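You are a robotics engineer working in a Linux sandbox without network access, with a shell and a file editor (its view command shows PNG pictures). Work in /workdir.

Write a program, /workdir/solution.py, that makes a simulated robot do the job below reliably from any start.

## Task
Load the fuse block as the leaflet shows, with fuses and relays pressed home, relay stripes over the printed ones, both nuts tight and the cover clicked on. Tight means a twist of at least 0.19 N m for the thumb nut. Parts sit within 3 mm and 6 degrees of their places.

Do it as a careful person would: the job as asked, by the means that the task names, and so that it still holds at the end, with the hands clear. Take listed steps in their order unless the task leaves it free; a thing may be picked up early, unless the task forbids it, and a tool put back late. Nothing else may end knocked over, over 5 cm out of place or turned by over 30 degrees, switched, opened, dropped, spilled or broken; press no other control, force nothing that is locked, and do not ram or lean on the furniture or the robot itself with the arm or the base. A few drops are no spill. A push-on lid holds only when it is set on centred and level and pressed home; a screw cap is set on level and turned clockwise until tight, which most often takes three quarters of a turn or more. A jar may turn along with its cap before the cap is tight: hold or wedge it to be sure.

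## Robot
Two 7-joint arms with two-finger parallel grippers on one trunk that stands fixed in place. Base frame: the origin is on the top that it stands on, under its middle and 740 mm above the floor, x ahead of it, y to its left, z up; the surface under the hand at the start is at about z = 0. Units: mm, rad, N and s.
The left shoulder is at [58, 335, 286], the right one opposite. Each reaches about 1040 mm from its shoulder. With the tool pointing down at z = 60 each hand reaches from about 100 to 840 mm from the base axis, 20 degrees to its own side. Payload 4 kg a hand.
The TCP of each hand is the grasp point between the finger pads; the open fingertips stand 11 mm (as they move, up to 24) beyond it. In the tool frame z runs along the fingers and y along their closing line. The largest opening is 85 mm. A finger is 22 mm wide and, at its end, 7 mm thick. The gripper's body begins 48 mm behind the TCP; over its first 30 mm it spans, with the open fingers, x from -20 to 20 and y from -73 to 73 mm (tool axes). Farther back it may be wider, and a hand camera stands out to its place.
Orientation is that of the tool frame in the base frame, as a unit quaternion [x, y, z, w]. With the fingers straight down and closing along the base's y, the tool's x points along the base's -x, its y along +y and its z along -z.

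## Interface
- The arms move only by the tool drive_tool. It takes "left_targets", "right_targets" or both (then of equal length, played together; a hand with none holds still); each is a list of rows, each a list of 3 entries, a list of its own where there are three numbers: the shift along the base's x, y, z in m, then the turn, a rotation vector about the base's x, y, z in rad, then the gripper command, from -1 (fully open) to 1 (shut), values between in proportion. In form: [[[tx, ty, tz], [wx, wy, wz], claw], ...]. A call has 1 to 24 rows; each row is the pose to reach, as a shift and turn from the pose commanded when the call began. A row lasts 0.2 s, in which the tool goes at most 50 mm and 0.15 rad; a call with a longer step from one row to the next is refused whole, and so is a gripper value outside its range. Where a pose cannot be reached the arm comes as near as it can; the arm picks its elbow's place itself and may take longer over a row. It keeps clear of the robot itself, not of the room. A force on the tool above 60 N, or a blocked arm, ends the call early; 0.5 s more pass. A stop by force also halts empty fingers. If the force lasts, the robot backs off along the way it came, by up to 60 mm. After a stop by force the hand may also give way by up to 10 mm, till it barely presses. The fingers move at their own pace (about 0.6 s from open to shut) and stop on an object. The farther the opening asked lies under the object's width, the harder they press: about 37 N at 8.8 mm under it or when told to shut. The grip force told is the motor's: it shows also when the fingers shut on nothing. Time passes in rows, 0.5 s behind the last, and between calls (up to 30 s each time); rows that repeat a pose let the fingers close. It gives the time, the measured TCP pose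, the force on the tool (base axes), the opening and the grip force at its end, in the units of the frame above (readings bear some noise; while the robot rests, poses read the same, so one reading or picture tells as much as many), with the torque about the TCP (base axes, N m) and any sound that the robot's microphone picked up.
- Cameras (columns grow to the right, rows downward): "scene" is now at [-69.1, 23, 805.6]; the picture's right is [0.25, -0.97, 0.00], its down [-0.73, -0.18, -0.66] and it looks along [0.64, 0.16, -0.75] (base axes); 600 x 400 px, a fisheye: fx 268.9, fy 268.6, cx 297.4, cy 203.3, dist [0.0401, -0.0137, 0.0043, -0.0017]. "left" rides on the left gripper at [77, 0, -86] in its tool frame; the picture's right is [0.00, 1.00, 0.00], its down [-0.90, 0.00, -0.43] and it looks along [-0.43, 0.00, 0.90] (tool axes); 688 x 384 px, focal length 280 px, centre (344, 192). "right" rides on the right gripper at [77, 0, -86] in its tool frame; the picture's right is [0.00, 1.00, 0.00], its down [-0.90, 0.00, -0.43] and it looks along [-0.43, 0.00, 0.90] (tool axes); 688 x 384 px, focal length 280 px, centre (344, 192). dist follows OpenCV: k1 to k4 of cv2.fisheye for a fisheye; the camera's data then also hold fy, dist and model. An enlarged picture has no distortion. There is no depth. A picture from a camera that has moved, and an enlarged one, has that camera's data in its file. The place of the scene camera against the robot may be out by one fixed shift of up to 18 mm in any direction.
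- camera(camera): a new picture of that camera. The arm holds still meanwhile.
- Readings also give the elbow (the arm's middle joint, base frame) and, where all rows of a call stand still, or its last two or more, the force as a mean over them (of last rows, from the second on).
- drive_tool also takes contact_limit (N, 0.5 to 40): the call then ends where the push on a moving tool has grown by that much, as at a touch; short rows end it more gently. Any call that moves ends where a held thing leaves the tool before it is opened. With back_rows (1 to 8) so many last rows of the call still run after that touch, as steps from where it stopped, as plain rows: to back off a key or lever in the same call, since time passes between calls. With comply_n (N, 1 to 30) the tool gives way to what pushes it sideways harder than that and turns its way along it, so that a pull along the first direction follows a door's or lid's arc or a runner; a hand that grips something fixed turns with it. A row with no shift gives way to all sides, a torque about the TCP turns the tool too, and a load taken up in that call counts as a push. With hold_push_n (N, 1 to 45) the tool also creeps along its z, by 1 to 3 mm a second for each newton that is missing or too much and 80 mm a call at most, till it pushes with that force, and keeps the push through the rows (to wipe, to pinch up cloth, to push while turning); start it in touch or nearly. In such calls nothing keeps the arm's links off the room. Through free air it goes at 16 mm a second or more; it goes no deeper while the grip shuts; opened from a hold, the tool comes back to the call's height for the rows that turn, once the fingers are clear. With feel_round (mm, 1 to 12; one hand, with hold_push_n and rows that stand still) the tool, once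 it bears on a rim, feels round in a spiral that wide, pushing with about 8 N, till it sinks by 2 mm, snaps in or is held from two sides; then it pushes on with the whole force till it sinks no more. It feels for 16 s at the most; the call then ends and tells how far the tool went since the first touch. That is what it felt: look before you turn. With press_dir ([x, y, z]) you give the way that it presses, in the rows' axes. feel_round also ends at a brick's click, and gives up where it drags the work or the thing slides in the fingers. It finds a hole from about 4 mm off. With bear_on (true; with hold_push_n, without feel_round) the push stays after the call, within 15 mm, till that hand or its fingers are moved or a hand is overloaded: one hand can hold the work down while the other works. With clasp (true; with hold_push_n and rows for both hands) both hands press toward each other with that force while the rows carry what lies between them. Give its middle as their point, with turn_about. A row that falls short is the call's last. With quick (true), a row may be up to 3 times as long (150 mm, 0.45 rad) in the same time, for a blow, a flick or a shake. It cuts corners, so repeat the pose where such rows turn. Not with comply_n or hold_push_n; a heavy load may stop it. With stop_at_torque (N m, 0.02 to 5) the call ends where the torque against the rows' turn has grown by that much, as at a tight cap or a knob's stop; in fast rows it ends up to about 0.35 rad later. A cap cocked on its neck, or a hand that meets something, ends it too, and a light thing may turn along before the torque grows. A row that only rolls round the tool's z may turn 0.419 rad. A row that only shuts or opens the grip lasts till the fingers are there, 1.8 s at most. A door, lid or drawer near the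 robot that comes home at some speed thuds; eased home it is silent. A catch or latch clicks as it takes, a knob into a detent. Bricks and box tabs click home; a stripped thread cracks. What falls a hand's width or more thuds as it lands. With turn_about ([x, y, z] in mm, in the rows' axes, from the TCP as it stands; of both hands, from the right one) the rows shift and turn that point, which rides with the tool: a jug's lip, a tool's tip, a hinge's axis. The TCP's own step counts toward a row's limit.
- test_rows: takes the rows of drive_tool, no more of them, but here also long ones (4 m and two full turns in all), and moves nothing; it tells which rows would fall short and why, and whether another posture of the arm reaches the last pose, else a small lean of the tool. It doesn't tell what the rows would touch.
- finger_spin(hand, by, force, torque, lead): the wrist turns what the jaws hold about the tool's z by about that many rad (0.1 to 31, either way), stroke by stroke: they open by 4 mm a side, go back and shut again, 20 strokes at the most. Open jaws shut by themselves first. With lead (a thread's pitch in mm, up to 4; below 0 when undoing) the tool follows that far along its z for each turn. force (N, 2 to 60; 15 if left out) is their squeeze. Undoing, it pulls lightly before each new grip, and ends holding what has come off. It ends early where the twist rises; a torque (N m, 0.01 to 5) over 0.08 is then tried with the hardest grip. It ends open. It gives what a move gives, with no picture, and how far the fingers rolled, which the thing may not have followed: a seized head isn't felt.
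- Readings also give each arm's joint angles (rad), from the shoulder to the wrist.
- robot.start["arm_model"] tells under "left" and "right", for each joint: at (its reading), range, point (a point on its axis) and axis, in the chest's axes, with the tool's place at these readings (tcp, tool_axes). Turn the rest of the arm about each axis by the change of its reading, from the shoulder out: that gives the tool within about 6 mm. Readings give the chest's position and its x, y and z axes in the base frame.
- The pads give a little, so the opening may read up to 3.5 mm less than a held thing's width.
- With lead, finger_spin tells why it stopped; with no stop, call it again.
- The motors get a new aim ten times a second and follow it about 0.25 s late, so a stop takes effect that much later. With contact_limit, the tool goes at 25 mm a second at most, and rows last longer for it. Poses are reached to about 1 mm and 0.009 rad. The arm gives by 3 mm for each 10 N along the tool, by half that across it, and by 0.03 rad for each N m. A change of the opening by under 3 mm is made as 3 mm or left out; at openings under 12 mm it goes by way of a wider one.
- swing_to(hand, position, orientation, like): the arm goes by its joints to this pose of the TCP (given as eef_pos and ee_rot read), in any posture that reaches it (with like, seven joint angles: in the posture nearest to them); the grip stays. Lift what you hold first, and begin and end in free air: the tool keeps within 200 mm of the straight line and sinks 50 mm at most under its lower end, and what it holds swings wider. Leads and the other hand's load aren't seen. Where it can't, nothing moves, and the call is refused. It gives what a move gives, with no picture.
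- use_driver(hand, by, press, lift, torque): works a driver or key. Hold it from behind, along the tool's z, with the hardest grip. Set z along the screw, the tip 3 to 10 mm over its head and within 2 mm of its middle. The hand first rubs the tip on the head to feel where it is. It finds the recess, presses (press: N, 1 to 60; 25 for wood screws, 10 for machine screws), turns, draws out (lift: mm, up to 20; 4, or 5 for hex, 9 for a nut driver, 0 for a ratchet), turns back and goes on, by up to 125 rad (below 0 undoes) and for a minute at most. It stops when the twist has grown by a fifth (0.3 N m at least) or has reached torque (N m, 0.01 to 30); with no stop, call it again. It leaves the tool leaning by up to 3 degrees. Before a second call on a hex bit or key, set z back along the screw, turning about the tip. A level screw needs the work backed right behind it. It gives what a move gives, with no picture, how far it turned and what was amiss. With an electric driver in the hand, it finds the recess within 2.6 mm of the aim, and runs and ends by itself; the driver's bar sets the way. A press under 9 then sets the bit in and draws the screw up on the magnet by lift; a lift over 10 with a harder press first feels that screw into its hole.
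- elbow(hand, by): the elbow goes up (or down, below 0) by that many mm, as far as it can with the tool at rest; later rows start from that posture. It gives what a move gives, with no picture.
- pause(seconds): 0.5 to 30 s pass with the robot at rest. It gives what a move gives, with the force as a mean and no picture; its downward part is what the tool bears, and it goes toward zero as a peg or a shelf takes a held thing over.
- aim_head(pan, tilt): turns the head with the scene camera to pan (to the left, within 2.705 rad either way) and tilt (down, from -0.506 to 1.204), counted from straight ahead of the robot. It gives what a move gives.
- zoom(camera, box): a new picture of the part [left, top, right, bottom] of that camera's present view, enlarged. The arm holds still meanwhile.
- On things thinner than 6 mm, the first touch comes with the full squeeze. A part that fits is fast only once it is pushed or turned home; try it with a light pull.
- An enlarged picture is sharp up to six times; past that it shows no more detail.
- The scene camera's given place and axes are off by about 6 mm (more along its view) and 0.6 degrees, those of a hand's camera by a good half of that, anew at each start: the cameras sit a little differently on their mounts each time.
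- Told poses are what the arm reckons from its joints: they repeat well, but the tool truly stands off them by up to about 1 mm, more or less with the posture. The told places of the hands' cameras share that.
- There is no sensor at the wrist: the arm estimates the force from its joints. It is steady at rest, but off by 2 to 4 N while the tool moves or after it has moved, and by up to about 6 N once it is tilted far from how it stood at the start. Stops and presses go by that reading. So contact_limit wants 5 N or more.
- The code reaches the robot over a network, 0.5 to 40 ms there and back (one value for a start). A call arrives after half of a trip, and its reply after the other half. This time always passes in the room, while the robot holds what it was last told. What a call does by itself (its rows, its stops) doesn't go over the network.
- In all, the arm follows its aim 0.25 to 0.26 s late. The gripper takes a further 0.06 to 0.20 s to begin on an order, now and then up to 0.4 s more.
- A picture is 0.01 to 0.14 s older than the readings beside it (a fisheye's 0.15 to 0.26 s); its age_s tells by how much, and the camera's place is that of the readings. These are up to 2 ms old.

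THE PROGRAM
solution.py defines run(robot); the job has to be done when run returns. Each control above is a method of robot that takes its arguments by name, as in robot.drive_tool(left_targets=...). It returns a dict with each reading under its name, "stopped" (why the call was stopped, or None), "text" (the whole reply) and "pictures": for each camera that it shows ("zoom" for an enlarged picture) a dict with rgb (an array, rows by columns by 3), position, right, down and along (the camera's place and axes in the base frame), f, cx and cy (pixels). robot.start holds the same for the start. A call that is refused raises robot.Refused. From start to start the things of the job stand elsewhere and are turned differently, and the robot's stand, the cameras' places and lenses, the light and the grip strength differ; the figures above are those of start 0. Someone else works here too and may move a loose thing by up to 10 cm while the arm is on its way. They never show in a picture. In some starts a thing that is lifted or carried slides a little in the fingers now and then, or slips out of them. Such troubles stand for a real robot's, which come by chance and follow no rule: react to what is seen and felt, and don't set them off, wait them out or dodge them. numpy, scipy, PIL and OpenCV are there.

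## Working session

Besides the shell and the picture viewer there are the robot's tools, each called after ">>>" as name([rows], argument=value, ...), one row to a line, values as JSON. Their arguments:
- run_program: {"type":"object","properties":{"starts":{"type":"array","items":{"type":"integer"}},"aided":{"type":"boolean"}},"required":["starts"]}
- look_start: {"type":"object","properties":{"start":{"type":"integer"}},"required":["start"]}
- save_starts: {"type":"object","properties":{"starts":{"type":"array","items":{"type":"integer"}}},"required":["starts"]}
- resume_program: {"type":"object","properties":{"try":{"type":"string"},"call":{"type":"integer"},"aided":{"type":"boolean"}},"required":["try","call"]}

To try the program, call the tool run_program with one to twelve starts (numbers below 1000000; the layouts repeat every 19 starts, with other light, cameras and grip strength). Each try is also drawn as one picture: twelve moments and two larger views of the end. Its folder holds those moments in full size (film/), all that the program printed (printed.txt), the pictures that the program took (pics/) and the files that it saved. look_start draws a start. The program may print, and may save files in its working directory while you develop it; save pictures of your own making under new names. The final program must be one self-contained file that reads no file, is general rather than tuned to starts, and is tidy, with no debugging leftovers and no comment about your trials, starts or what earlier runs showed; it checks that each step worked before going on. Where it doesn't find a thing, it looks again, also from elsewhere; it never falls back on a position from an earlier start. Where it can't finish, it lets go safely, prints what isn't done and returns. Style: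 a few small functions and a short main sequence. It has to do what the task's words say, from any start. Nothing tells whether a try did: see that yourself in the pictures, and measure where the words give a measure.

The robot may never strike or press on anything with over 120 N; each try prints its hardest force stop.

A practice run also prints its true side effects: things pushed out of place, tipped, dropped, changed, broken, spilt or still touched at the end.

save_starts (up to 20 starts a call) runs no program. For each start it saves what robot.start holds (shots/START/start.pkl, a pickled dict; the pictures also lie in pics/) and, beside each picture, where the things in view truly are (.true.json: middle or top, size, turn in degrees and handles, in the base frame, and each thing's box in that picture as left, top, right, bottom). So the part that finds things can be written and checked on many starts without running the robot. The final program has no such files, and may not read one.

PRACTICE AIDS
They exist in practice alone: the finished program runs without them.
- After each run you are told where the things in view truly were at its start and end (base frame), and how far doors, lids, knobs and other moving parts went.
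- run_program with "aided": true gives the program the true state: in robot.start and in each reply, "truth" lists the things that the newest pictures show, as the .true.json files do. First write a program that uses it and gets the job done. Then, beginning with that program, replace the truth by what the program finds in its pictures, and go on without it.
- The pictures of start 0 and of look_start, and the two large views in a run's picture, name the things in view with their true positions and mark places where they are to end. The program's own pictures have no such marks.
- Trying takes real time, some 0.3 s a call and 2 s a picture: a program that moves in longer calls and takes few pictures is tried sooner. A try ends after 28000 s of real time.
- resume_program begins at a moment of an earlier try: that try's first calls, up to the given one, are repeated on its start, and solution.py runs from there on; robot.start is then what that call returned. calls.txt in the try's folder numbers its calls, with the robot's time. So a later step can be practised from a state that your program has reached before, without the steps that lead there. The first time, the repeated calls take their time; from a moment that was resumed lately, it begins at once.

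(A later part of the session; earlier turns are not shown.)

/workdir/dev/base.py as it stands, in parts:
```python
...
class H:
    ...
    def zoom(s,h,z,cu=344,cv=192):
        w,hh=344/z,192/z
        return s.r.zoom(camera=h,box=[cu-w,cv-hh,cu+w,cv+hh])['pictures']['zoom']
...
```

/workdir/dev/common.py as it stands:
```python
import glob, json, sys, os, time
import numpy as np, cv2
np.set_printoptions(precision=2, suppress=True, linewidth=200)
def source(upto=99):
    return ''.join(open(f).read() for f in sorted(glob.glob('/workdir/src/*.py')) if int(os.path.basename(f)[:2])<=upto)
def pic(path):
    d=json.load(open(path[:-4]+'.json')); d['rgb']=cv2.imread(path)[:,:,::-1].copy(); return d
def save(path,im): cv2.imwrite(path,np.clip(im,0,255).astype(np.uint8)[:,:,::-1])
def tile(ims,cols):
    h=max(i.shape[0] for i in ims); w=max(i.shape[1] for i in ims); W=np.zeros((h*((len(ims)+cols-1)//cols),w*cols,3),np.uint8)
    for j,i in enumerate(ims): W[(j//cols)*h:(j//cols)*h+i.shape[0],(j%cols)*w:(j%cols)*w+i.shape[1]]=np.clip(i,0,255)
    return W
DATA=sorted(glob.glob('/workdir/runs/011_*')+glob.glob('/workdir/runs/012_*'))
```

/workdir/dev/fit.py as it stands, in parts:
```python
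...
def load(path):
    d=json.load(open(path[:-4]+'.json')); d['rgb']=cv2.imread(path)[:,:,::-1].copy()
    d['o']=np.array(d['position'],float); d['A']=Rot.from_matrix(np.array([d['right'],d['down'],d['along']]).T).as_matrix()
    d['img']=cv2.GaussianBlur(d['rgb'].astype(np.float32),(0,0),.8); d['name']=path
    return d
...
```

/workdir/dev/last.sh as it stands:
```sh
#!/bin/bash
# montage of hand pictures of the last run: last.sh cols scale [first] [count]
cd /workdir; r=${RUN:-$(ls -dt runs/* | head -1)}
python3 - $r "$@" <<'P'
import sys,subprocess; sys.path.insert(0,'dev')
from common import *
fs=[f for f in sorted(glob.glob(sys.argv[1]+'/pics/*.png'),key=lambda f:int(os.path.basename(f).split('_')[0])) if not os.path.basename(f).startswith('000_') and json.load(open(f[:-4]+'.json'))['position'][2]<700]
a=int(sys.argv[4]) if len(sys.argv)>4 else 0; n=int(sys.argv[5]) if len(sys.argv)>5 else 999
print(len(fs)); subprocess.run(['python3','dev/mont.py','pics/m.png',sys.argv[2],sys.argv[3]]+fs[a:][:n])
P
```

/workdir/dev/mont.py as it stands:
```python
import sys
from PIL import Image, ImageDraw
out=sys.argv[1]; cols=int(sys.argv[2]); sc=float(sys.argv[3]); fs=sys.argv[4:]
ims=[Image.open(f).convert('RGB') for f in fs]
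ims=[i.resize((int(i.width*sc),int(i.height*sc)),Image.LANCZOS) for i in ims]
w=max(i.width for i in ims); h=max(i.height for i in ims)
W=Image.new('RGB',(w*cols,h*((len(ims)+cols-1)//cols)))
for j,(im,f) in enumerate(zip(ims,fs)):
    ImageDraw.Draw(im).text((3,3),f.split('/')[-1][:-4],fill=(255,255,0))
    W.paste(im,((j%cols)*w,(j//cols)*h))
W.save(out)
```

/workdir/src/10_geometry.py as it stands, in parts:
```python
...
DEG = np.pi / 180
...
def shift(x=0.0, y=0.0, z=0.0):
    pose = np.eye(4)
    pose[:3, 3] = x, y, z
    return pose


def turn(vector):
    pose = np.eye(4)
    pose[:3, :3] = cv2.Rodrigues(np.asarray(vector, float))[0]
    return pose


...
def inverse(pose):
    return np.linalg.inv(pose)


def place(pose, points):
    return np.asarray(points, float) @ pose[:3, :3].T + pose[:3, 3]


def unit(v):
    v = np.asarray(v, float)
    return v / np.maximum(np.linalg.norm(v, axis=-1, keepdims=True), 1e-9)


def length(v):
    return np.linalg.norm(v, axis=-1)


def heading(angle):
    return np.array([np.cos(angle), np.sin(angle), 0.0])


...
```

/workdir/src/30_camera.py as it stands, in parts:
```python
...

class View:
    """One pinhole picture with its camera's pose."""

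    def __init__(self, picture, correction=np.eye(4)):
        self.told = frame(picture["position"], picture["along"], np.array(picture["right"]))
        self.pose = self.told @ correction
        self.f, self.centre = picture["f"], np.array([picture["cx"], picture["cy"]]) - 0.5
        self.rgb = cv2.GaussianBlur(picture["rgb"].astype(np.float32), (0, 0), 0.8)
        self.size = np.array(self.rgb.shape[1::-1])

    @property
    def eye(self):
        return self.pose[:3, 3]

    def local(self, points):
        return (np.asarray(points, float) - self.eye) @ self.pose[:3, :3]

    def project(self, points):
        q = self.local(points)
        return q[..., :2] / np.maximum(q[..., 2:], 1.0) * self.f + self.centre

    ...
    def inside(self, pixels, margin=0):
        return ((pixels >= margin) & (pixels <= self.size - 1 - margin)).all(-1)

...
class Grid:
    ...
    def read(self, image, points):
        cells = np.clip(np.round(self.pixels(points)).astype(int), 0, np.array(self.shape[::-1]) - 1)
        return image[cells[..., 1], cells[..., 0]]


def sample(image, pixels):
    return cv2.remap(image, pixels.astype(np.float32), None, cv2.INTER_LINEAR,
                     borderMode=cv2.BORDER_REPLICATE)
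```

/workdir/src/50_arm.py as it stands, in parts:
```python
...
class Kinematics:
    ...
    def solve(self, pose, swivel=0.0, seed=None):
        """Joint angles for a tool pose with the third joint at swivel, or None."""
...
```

>>> run_program(starts=[0], aided=true)

```text
start 0: the program ran to its end; ended at 116 s after 68 calls; force stops 0; side effects: relay is still touched; picture: runs/021_start0/film.png
truly, at the start (base frame, mm): fuse block middle [329.0, 52.0, 23.0], turned 91.0 degrees; main fuse link middle [446.0, -267.0, 8.0], turned 30.0 degrees; fuse puller middle [177.0, -112.0, 19.0], turned 72.0 degrees; yellow fuse middle [222.0, -29.0, 5.0], turned 156.0 degrees; red fuse middle [65.0, 109.0, 5.0], turned 162.0 degrees; green fuse middle [186.0, 418.0, 5.0], turned -39.0 degrees; blue fuse middle [389.0, 447.0, 5.0], turned 63.0 degrees; yellow fuse middle [463.0, 266.0, 5.0], turned -34.0 degrees; orange fuse middle [407.0, 65.0, 5.0], turned 13.0 degrees; green fuse middle [438.0, 171.0, 5.0], turned -6.0 degrees; red fuse middle [163.0, 125.0, 5.0], turned -83.0 degrees; blue fuse middle [126.0, 280.0, 5.0], turned 42.0 degrees; relay middle [289.0, -298.0, 14.0], turned -2.0 degrees; relay middle [480.0, -164.0, 14.0], turned -128.0 degrees; relay middle [199.0, 91.0, 14.0], turned -101.0 degrees; thumb nut middle [149.0, -5.0, 7.0], turned 159.0 degrees
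truly, at the end (base frame, mm): fuse block middle [329.0, 52.0, 23.0], turned 91.0 degrees; main fuse link middle [446.0, -267.0, 8.0], turned 30.0 degrees; fuse puller middle [177.0, -112.0, 19.0], turned 72.0 degrees; yellow fuse middle [222.0, -29.0, 5.0], turned 156.0 degrees; red fuse middle [65.0, 109.0, 5.0], turned 162.0 degrees; blue fuse middle [389.0, 447.0, 5.0], turned 63.0 degrees; yellow fuse middle [463.0, 266.0, 5.0], turned -34.0 degrees; orange fuse middle [407.0, 65.0, 5.0], turned 13.0 degrees; green fuse middle [438.0, 171.0, 5.0], turned -6.0 degrees; red fuse middle [163.0, 125.0, 5.0], turned -83.0 degrees; blue fuse middle [126.0, 280.0, 5.0], turned 42.0 degrees; relay middle [381.0, 17.0, 123.0], turned -90.0 degrees; relay middle [480.0, -164.0, 14.0], turned -128.0 degrees; relay middle [199.0, 91.0, 14.0], turned -101.0 degrees; thumb nut middle [149.0, -5.0, 7.0], turned 159.0 degrees; thumb nut middle [189.0, 60.0, 7.0], turned -172.0 degrees
{'name': 'relay', 'centre': [289.0, -298.0, 14.0], 'size': [28.0, 28.0, 38.0], 'yaw': -2.0, 'tilt': 90, 'foot_top_z': [0.0, 28.0]}
gripA right pos [ 296.1 -298.3   46.7] F [ 1.5 -1.8  3.2] M [-0.03 -0.01  0.02] open 28.2 36.9 None 
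[-1. -0. -0.] [ 0.17  0.4   0.    2.2  -1.21  0.84 -0.75] [ 0.25  0.48  0.    2.21 -1.36  0.77 -0.64]
B at left pos [378.9  27.2 156.9] F [ 0.9 -0.5  2. ] M [ 0.26  0.22 -0.12] open 41.6 0.1 None 
(np.float64(1.208945498468867), np.float64(0.005007782241571304))
[0. 1. 0.] [ 0.17  0.4   0.    2.21 -1.21  0.84  0.82] [ 0.25  0.48  0.    2.21 -1.36  0.77  0.93]
B at left pos [380.3  29.4 158.4] F [0.8 5.4 5.7] M [ 0.35  0.15 -0.13] open 41.9 0.7 None 
(np.float64(3.1653815543733446), np.float64(0.005503627708186535))
[1. 0. 0.] [ 0.17  0.4   0.    2.2  -1.21  0.84  2.4 ] [ 0.25  0.48  0.    2.21 -1.36  0.77  2.5 ]
B at left pos [379.1  26.9 157. ] F [0.7 0.1 1.3] M [0.1  0.1  0.01] open 41.6 0.1 None 
(np.float64(0.9555122970473164), np.float64(0.0036384705835654017))
[-0. -1. -0.] [ 0.17  0.4   0.    2.2  -1.21  0.84 -2.32] [ 0.25  0.48  0.    2.21 -1.36  0.77 -2.21]
B at left pos [380.5  28.9 158.2] F [0.6 6.3 6.9] M [ 0.38  0.22 -0.14] open 42.2 1.7 None 
(np.float64(2.6701556593500406), np.float64(0.006469030962167121))
```

```bash
cd /workdir; dev/last.sh 3 .85
```

```text
14
```

View /workdir/pics/m.png

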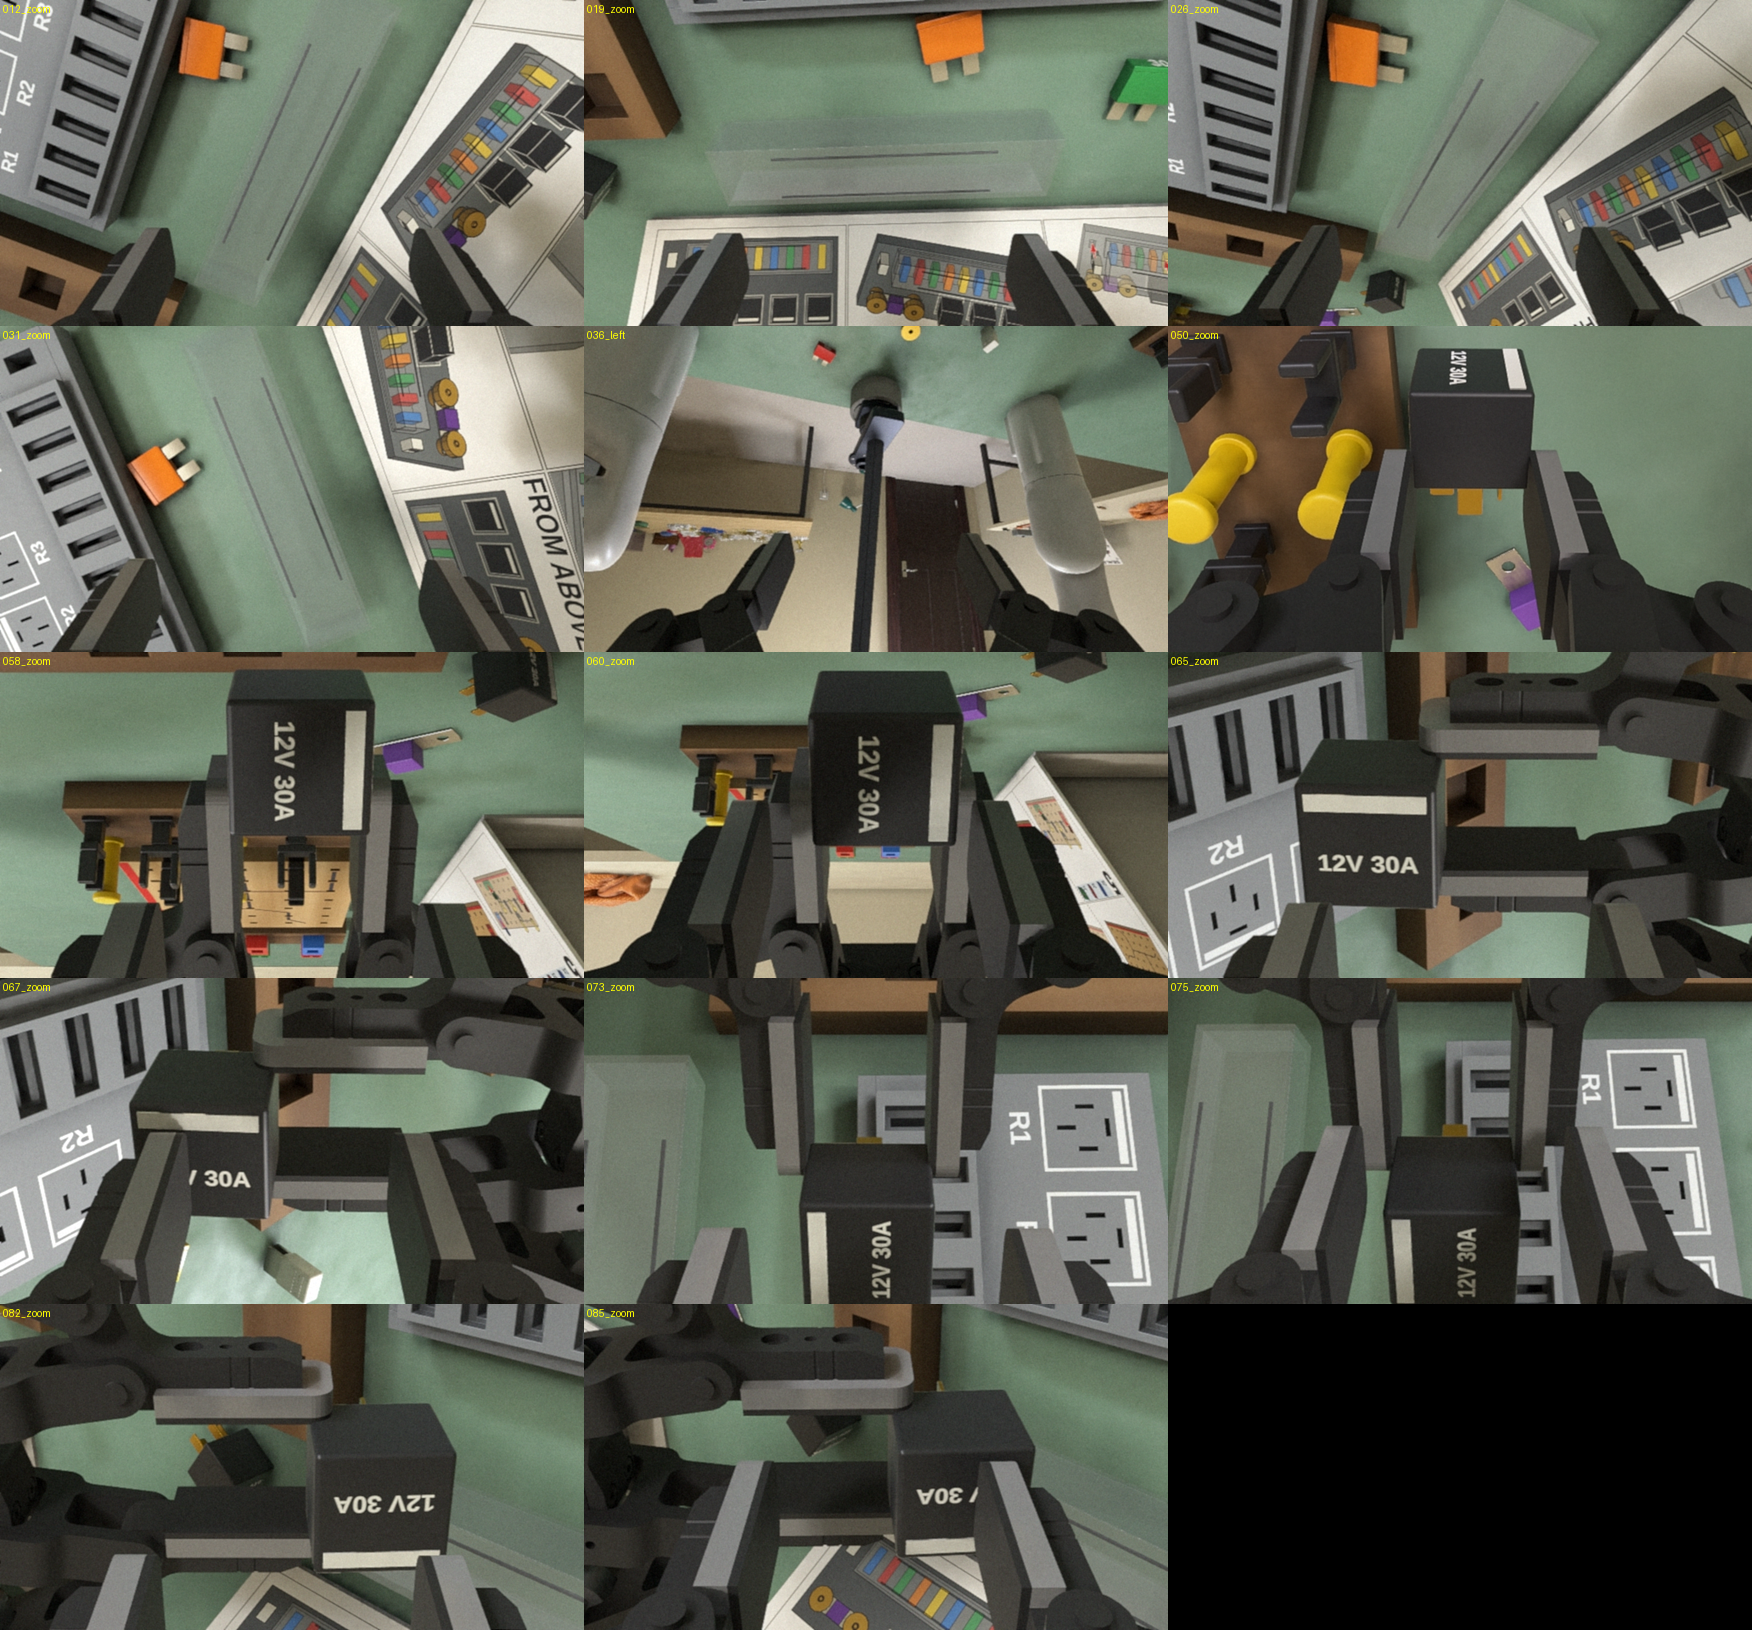

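```bash
cd /workdir; cat > dev/t4.py <<'E'
from common import *
exec(source())
import collections
def chroma(rgb): l=np.log(rgb+8.); return np.stack([l[...,0]-l[...,1],l[...,2]-l[...,1]],-1)
def gains(rgb):
    p=rgb.reshape(-1,3)[::7]; c=chroma(p); m=np.array([-.17,-.18])
    for rad in (.15,.1,.06,.06): near=length(c-m)<rad; m=np.median(c[near],0)
    return np.array([103,125,104])/np.median(p[near],0)
S=collections.defaultdict(list)
for r in DATA:
    log=json.load(open(r+'/log.json')); fs=sorted(glob.glob(r+'/pics/*zoom.png'))[2:]; truth=json.load(open(r+'/truth.json'))
    wb={c:gains(View(pic(r+f'/pics/000_{c}.png')).rgb) for c in ('left','right')}
    B=shift(*truth[0]['centre'][:2],0)@turn(Z*truth[0]['yaw']*DEG)
    for f,e in zip(fs,log):
        v=View(pic(f)); g=cv2.cvtColor((v.rgb*wb[e[0]]).astype(np.float32),cv2.COLOR_RGB2HSV); g[...,0]=(g[...,0]+30)%360-30
        rng=np.random.default_rng(0)
        def add(name,p,rad=3):
            px=v.project(p+np.c_[rng.uniform(-rad,rad,(6,2)),np.zeros(6)])
            if v.inside(px,20).all() and (px[:,1]<270).all(): S[name]+=list(sample(g,px[None])[0])
        for t in truth[1:]:
            p=np.array(t['centre'],float); p[2]=t['foot_top_z'][1]
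            if t['tilt']>80:
                if t['name']!='relay': add('blade',p+heading(t['yaw']*DEG)*12+heading(t['yaw']*DEG+np.pi/2)*8-4*Z,1)
                p-=heading(t['yaw']*DEG)*6
            if 'nut' in t['name']: p+=(8,0,0)
            if 'link' in t['name']: add('plate',p-13*Z+heading(t['yaw']*DEG)*16)
            add(t['name'],p,1.5 if 'nut' in t['name'] or 'puller' in t['name'] else 3)
        for x in (-90,-40,10,95): add('block',place(B,(x,-7,20)))
        m=(abs(g[...,0]-28)<10)&(g[...,1]>.35)&(g[...,1]<.62)
        if m.sum()>9000: S['wood']+=list(g[m][rng.integers(0,m.sum(),10)])
        m=(abs(g[...,0]-125)<50)&(g[...,1]>.08)&(g[...,1]<.35); S['table']+=list(g[m][rng.integers(0,m.sum(),10)])
for k,a in S.items():
    a=np.array(a); print('%-15s'%k,len(a),np.percentile(a,[3,15,50,85,97],axis=0).T.ravel())
E
cd dev; python3 t4.py
```

```text
block           1410 [ 68.82 122.75 179.73 204.46 214.52   0.01   0.02   0.02   0.04   0.05  58.13  94.18 119.81 144.35 169.37]
wood            890 [ 26.68  27.99  29.74  33.51  36.73   0.38   0.41   0.47   0.5    0.56  34.24  55.73 108.13 140.22 171.09]
table           1720 [ 90.98 114.97 124.73 131.06 136.1    0.11   0.14   0.17   0.18   0.22  43.77  92.   130.6  160.11 184.69]
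blade           924 [ 18.53  40.59  44.03  73.24 218.66   0.02   0.07   0.2    0.28   0.31  80.63 114.18 153.43 253.63 305.76]
yellow fuse     162 [ 45.64  47.48  48.44  51.23  54.6    0.47   0.69   0.83   0.89   0.9  175.25 197.99 228.57 253.65 265.11]
orange fuse     168 [ 20.68  22.3   25.86  27.3   29.3    0.38   0.66   0.85   0.89   0.91 153.43 171.68 219.07 249.85 280.94]
green fuse      144 [125.63 128.4  130.36 131.83 132.63   0.35   0.53   0.61   0.64   0.66  83.69  99.64 134.15 155.97 169.98]
relay           186 [  3.59  22.31  41.74  65.49 286.64   0.01   0.01   0.03   0.06   0.08  46.14  53.79  65.01 107.24 132.66]
red fuse        192 [  1.55   2.28   2.86   3.94  63.01   0.19   0.55   0.77   0.8    0.82 122.11 165.81 198.85 236.05 259.46]
blue fuse       138 [215.09 215.71 216.51 219.27 222.37   0.22   0.57   0.71   0.76   0.77 131.61 141.82 170.59 225.01 252.43]
plate           48 [ 37.91  40.21  42.36  43.51  45.18   0.17   0.18   0.2    0.28   0.3   78.73  91.52 147.46 174.48 177.7 ]
main fuse link  48 [271.2  271.71 272.67 274.48 274.97   0.49   0.5    0.51   0.52   0.53 126.16 136.15 163.54 188.58 202.78]
fuse puller     60 [ 38.76  42.61  57.83 173.24 185.39   0.02   0.03   0.05   0.08   0.09 151.53 222.74 236.29 257.04 291.87]
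thumb nut       42 [ 40.08  40.28  40.76  41.2   41.62   0.76   0.76   0.78   0.79   0.81 126.29 134.93 157.   165.85 179.56]
```

```bash
cd /workdir; cat > src/20_shapes.py <<'E'
# ---------------------------------------------------------------- shapes

class Solid:
    """A convex piece of one colour."""

    def __init__(self, colour, corners):
        self.colour, self.corners = colour, np.array(corners, float)
        self.planes = np.unique(ConvexHull(self.corners).equations.round(4), axis=0)
        self.flat = np.ptp(self.corners[:, 2]) < 0.1

    def hides(self, eye, points, margin):
        """Which of the points lie behind it, when it is grown by the margin."""
        rate = (points - eye) @ self.planes[:, :3].T
        share = (margin - self.planes[:, 3] - self.planes[:, :3] @ eye) / np.where(rate == 0, 1e-9, rate)
        enters, leaves = np.where(rate < 0, share, 0).max(1), np.where(rate >= 0, share, 1).min(1)
        return enters < np.minimum(leaves, 1)


def stack(colour, levels, x=0.0, y=0.0):
    """A solid through rectangles, each given as length, width and z."""
    return Solid(colour, [(x + i * a / 2, y + j * b / 2, z)
                          for a, b, z in levels for i, j in product((-1, 1), repeat=2)])


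def box(colour, a, b, low, high, x=0.0, y=0.0):
    return stack(colour, [(a, b, low), (a, b, high)], x, y)


def mark(colour, a, b, z, x=0.0, y=0.0):
    return box(colour, a, b, z, z + 0.01, x, y)


def disc(colour, diameter, low, high, x=0.0, y=0.0):
    return Solid(colour, [heading(angle * DEG) * diameter / 2 + (x, y, z)
                          for angle in range(0, 360, 15) for z in (low, high)])


BLADES = [(7, 1.6, 0, 8), (1.6, 7, 8.4, 0), (1.6, 7, -8.4, 0), (1.6, 7, 0, -7.5)]
SLOTS = [(-92 + 20 * i, -31) for i in range(9)]
SOCKETS = [(-90, 30), (-48, 30), (-6, 30)]
STUDS = [(42, 30), (92, 30)]

BLOCK = ([box("grey", 224, 112, 0, 20), box(None, 181.7, 36, 20, 27, -12, -31),
          mark("dark", 9.6, 16.5, 20, 98, -31)]
         + [mark("dark", 9.7, 29.8, 27, *at) for at in SLOTS]
         + [mark(colour, a, b, 20, x + dx, y + dy) for x, y in SOCKETS
            for colour, (a, b, dx, dy) in [("light", (34.2, 34.2, 0, 0)), ("dark", (31.3, 31.3, 0, 0)),
                                           ("light", (28.9, 3.35, 0, 12.8))]
            + [("dark", blade) for blade in BLADES]]
         + [disc("brass", 18, 20, 28, *at) for at in STUDS])


def fuse_solids(colour):
    return ([stack(colour, [(7.6, 27.4, 0), (8.8, 28.6, 1.5), (9.2, 30, 19.5), (9.2, 30, 22)])]
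            + [box("metal", 1.6, 8, -13, 0, 0, y) for y in (-8, 8)])


RELAY = ([box("black", 28, 28, 0, 26), mark("white", 25, 4, 26, 0, 10.5)]
         + [box("brass", a - 0.5, b - 0.5, -12, 0, x, y) for a, b, x, y in BLADES])
LINK = ([box("purple", 18, 18, 2, 15), box("metal", 68, 18, 0, 2)])
NUT = [disc("brass", 26, 0, 14), disc("dark", 6.3, 14, 14.01)]
PULLER = [box("white", 12, 18, 13, 38), box("white", 8.8, 15.6, 0, 13)]
COVER = [box("clear", 186, 42, 0, 26)] + [mark("dark", 130, 1.6, 26, 0, y) for y in (-15, 15)]


E
python3 - <<'E'
s=open('/workdir/src/30_camera.py').read()
s=s.replace('''class View:
    """One pinhole picture with its camera's pose."""

    def __init__(self, picture, correction=np.eye(4)):''','''HUES = {"red": (3, 9, 0.3), "orange": (25, 7, 0.56), "brass": (42, 10, 0.42), "yellow": (51, 7, 0.4),
        "green": (130, 20, 0.33), "blue": (217, 18, 0.25), "purple": (273, 20, 0.22),
        "table": (122, 38, 0.075), "metal": (42, 22, 0.1)}          # hue, its spread, least saturation


def ramp(value, zero, one):
    return np.clip((value - zero) / (one - zero), 0, 1)


def likeness(colour, rgb):
    """How well balanced pixels match a named colour, from 0 to 1."""
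    hue, saturation, value = np.moveaxis(cv2.cvtColor(rgb, cv2.COLOR_RGB2HSV), -1, 0)
    if colour in HUES:
        middle, spread, least = HUES[colour]
        match = np.exp(-(((hue - middle + 180) % 360 - 180) / spread) ** 4)
        match *= ramp(saturation, 0.7 * least, 1.3 * least)
        if colour in ("table", "metal"):
            match *= ramp(saturation, 0.42, 0.32)
        return np.maximum(match, likeness("white", rgb)) if colour == "metal" else match
    if colour in ("light", "dark"):
        return np.log(value + 10) * (1.5 if colour == "light" else -1.5)
    plain = ramp(saturation, 0.28, 0.18) * (1 - likeness("table", rgb))
    return plain * {"black": ramp(value, 135, 75), "white": ramp(value, 110, 190)}.get(colour, 1)


def white_balance(rgb):
    """Gains that bring the green bench top, the commonest colour, to a set tint."""
    pixels = cv2.blur(rgb, (3, 3)).reshape(-1, 3)[::5] + 1.0
    tints, tint = np.log(pixels[:, ::2] / pixels[:, 1:2]), np.array([-0.18, -0.19])
    for reach in (0.16, 0.1, 0.06, 0.06):
        near = length(tints - tint) < reach
        tint = np.median(tints[near], 0)
    return np.array([103, 125, 104]) / np.median(pixels[near], 0)


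class View:
    """One pinhole picture with its camera's pose."""

    def __init__(self, picture, gains=np.ones(3), correction=np.eye(4)):''').replace('''picture["rgb"].astype(np.float32), (0, 0), 0.8)''','''(picture["rgb"] * gains).astype(np.float32), (0, 0), 0.8)''')
open('/workdir/src/30_camera.py','w').write(s)
E
cat > src/40_fit.py <<'E'
# ---------------------------------------------------------------- fitting outlines

def outline(solid, pose, view):
    """The corners of a solid that make its silhouette, in order."""
    corners = place(pose, solid.corners)
    return corners[cv2.convexHull(view.project(corners).astype(np.float32), returnPoints=False)[:, 0]]


def edge_points(solids, pose, view, screens, step):
    """Visible points on the silhouettes: where they are, their outward normals, their solids."""
    points, ahead, owners = [], [], []
    for index, solid in enumerate(solids):
        if solid.flat and place(inverse(pose), view.eye)[2] < solid.corners[0, 2] + 20:
            continue
        ring = outline(solid, pose, view)
        sides = np.roll(ring, -1, 0) - ring
        counts = np.where(length(sides) > 0.6, np.ceil(length(sides) / step), 0).astype(int)
        which = np.repeat(np.arange(len(ring)), counts)
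        share = (np.arange(len(which)) - (np.cumsum(counts) - counts)[which] + 1) / (counts[which] + 1)
        points.append(ring[which] + share[:, None] * sides[which])
        ahead.append(points[-1] + 0.1 * unit(sides[which]))
        owners.append(np.full(len(which), index))
    points, ahead, owners = (np.concatenate(each) for each in (points, ahead, owners))
    seen = view.inside(view.project(points), 6)
    blockers = [(s, pose, -0.2) for s in solids if not s.flat and s.colour != "clear"]
    for solid, where, margin in blockers + [(s, where, 0.8) for s, where in screens]:
        back = inverse(where)
        seen &= ~solid.hides(place(back, view.eye), place(back, points), margin)
    along = unit(view.project(ahead) - view.project(points))
    return points[seen], (along[:, ::-1] * (1, -1))[seen], owners[seen]


def edge_offsets(view, pixels, normals, colours, reach):
    """How far out along each normal the best edge lies, and whether there is one."""
    steps = np.arange(-round(reach) - 2, round(reach) + 2.1, 0.5)
    profiles = sample(view.rgb, pixels[:, None] + normals[:, None] * steps[:, None])
    contrast = length(profiles[:, 2:] - profiles[:, :-2]) / (length(profiles[:, 1:-1]) + 60)
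    score = contrast[:, 3:-3] * np.exp(-0.5 * (steps[4:-4] / reach) ** 2)
    for colour in set(colours) - {None}:
        rows = colours == colour
        match = likeness(colour, profiles[rows])
        score[rows] *= np.clip(0.2 + 2 * (match[:, :-8] - match[:, 8:]), 0.02, 1)
    rows, best = np.arange(len(pixels)), score.argmax(1) + 3
    before, peak, after = (contrast[rows, best + k] for k in (-2, 0, 2))
    fine = np.clip(0.5 * (before - after) / np.minimum(before - 2 * peak + after, -1e-6), -1, 1)
    return steps[best + 1] + fine, score.max(1) > 0.008


def fit(solids, guess, views, spread, axes=None, screens=(), step=2.0):
    """Moves the solids till their outlines lie on the pictures' edges.

    spread is how far off the guess may be: three lengths along and three angles (degrees) round
    the axes. Screens are solids, with poses, that hide it. Gives the pose and the share of the
    outline that was found.
    """
    axes = shift(*guess[:3, 3]) if axes is None else axes
    spread, change, pose = np.array(spread) * (1, 1, 1, DEG, DEG, DEG), np.zeros(6), guess
    colours = np.array([solid.colour for solid in solids], object)
    for share in (2, 1.5, 1, 0.6, 0.3, 0, 0):
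        rows, misses, count = [np.zeros((0, 6))], [np.zeros(0)], 1
        for view in views:
            points, normals, owners = edge_points(solids, pose, view, screens, step)
            if not len(points):
                continue
            q = view.local(points)
            reach = 2.5 + share * spread[:3].max() * view.f / q[:, 2].mean()
            offsets, found = edge_offsets(view, view.project(points), normals, colours[owners], reach)
            slope = np.column_stack([normals, -(normals * q[:, :2]).sum(1) / q[:, 2]]) * view.f / q[:, 2:]
            slope = slope @ view.pose[:3, :3].T @ axes[:3, :3]
            lever = place(inverse(axes), points)
            rows.append(np.hstack([slope, np.cross(lever, slope)])[found] / (0.2 * reach))
            misses.append(offsets[found] / (0.2 * reach))
            count += len(points)
        rows, misses = np.concatenate(rows), np.concatenate(misses)
        change += robust_step(rows, misses, change, spread)
        pose = axes @ shift(*change[:3]) @ turn(change[3:]) @ inverse(axes) @ guess
    return pose, (np.abs(misses) < 2.5).sum() / count


def robust_step(rows, misses, change, spread):
    """Least squares that gives little weight to stray edges and keeps near the guess."""
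    step = np.zeros(6)
    for tolerance in (4, 2, 1, 1, 1):
        weights = 0.2 / (1 + ((misses - rows @ step) / tolerance) ** 2) ** 2
        step = np.linalg.solve(rows.T * weights @ rows + np.diag(spread ** -2.0),
                               rows.T * weights @ misses - change / spread ** 2)
    return step


E
cat > dev/draw.py <<'E'
def overlay(view,items,scale=2,crop=None):
    im=cv2.resize(np.clip(view.rgb,0,255).astype(np.uint8),None,fx=scale,fy=scale,interpolation=cv2.INTER_CUBIC); allp=[]
    for it in items:
        solids,pose=it[:2]; col=it[2] if len(it)>2 else (255,0,255)
        p,n,o=edge_points(solids,pose,view,it[3] if len(it)>3 else (),1.5); px=(view.project(p)+.5)*scale-.5; allp+=list(px)
        for a in px: cv2.circle(im,tuple((a*16).astype(int).tolist()),12,col,-1,cv2.LINE_AA,4)
    if crop and allp:
        c=((np.min(allp,0)+np.max(allp,0))/2); im=cv2.getRectSubPix(im,(crop,crop),tuple(np.round(c).tolist()))
    return im
E
cat > dev/t5.py <<'E'
from common import *
exec(source()); exec(open('draw.py').read())
out=[]
for r in DATA[:]:
    log=json.load(open(r+'/log.json')); fs=sorted(glob.glob(r+'/pics/*zoom.png'))[2:]; truth=json.load(open(r+'/truth.json'))
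    wb={c:white_balance(pic(r+f'/pics/000_{c}.png')['rgb']) for c in ('left','right')}
    B=shift(*truth[0]['centre'][:2],0)@turn(Z*truth[0]['yaw']*DEG); res=[]
    for f,e in zip(fs,log):
        if e[1]!='block': continue
        v=View(pic(f),wb[e[0]]); t0=time.time()
        P,q=fit(BLOCK,B,[v],(3,3,3,.5,.5,1),step=4); P,q=fit(BLOCK,P,[v],(1,1,1,.3,.3,.3),step=4); dt=time.time()-t0
        res.append('%.2f %s'%(q,(P-B)[:3,3].round(1)))
        if r==DATA[2]: out.append(overlay(v,[(BLOCK,P)],1.3))
    print(r[-7:],' '.join(res),'%.2f'%dt)
save('/workdir/pics/m.png',tile(out[:6],2))
E
cd dev; python3 t5.py
```

```text
start19 0.96 [ 2.8 -1.   1.9] 0.93 [1.2 2.7 2. ] 0.96 [-1.6 -0.   2.2] 0.95 [-1.5  1.7  1.5] 0.97 [-1.5 -1.5  5.7] 0.97 [0.6 2.  5.7] 0.95 [-3.4  2.1  5.5] 0.98 [-0.5  0.9  6.1] 0.07
start12 0.95 [-1.7  6.7  4. ] 0.92 [-5.2 -2.9  3.9] 0.91 [ 5.7 -2.1  4. ] 0.92 [-0.6 -5.3  3.5] 0.90 [ 0.2 -1.9 -2.7] 0.91 [ 0.4  0.3 -2.9] 0.94 [-1.5  0.1 -3.1] 0.99 [-0.5  1.5 -2.3] 0.06
start14 0.94 [ 3.  -4.  -0.3] 0.93 [ 3.1  2.9 -0.5] 0.92 [-2.9 -0.1  0. ] 0.91 [-0.5  3.1 -0.5] 0.90 [-0.8  3.5 -5.8] 0.89 [-2.6  0.6 -6.5] 0.92 [ 0.6  0.5 -6.4] 0.98 [-1.5  1.4 -6.3] 0.06
start15 0.97 [-0.3 -1.8  2.5] 0.91 [3.3 0.7 2.8] 0.92 [-0.4  2.9  2.6] 0.91 [1.7 2.7 2.8] 0.94 [-1.5  2.9  2.5] 0.89 [-1.8 -1.4  2.9] 0.98 [ 2.  -0.2  2.7] 0.98 [ 1.3 -2.4  1.8] 0.07
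start17 0.90 [ 3.8 -2.9  5.3] 0.95 [1.3 1.9 5.2] 0.89 [-1.3 -1.9  5.3] 0.92 [-3.9 -0.   4.4] 0.91 [ 0.8 -3.2  1. ] 0.89 [1.9 3.9 1.4] 0.94 [-4.7  2.   1.2] 0.98 [-1.4  3.9  2.6] 0.07
_start2 0.89 [-1.2 -2.1  4.6] 0.94 [ 0.5 -0.1  4.5] 0.89 [-1.8  1.   4.6] 0.91 [-1.8  1.1  4.8] 0.92 [ 0.  -0.2  4.8] 0.93 [1.6 0.  4.2] 0.95 [0.5 1.7 4.3] 0.99 [ 2.1 -0.7  4.2] 0.07
_start3 0.95 [-5.1 -0.   6.2] 0.97 [-0.  -4.1  6.3] 0.96 [1.6 2.3 6.6] 0.95 [ 0.3 -1.2  7.2] 0.96 [ 3.4 -1.2  3.7] 0.90 [1.1 4.5 4.4] 0.93 [-3.1 -0.   3.1] 0.97 [-1.9  1.3  4.8] 0.07
_start7 0.90 [ 1.3  0.7 -7.3] 0.89 [-2.1 -0.4 -7.5] 0.87 [-0.5 -2.8 -7. ] 0.91 [ 0.9 -1.8 -7.2] 0.89 [ 5.5 -2.5  4.7] 0.89 [1.9 3.6 4.6] 0.96 [-2.  -1.8  4.7] 0.99 [-0.9 -0.1  5.5] 0.07
_start9 0.94 [ 3.2 -5.3  0.1] 0.96 [5.7 4.7 0.4] 0.94 [-4.2  3.1  0.4] 0.96 [0.8 6.1 0.3] 0.96 [-3.3 -1.3 -0.1] 0.91 [-0.  -2.6 -0.1] 0.93 [0.  1.2 0.3] 0.97 [ 0.9 -1.5  0.3] 0.07
```

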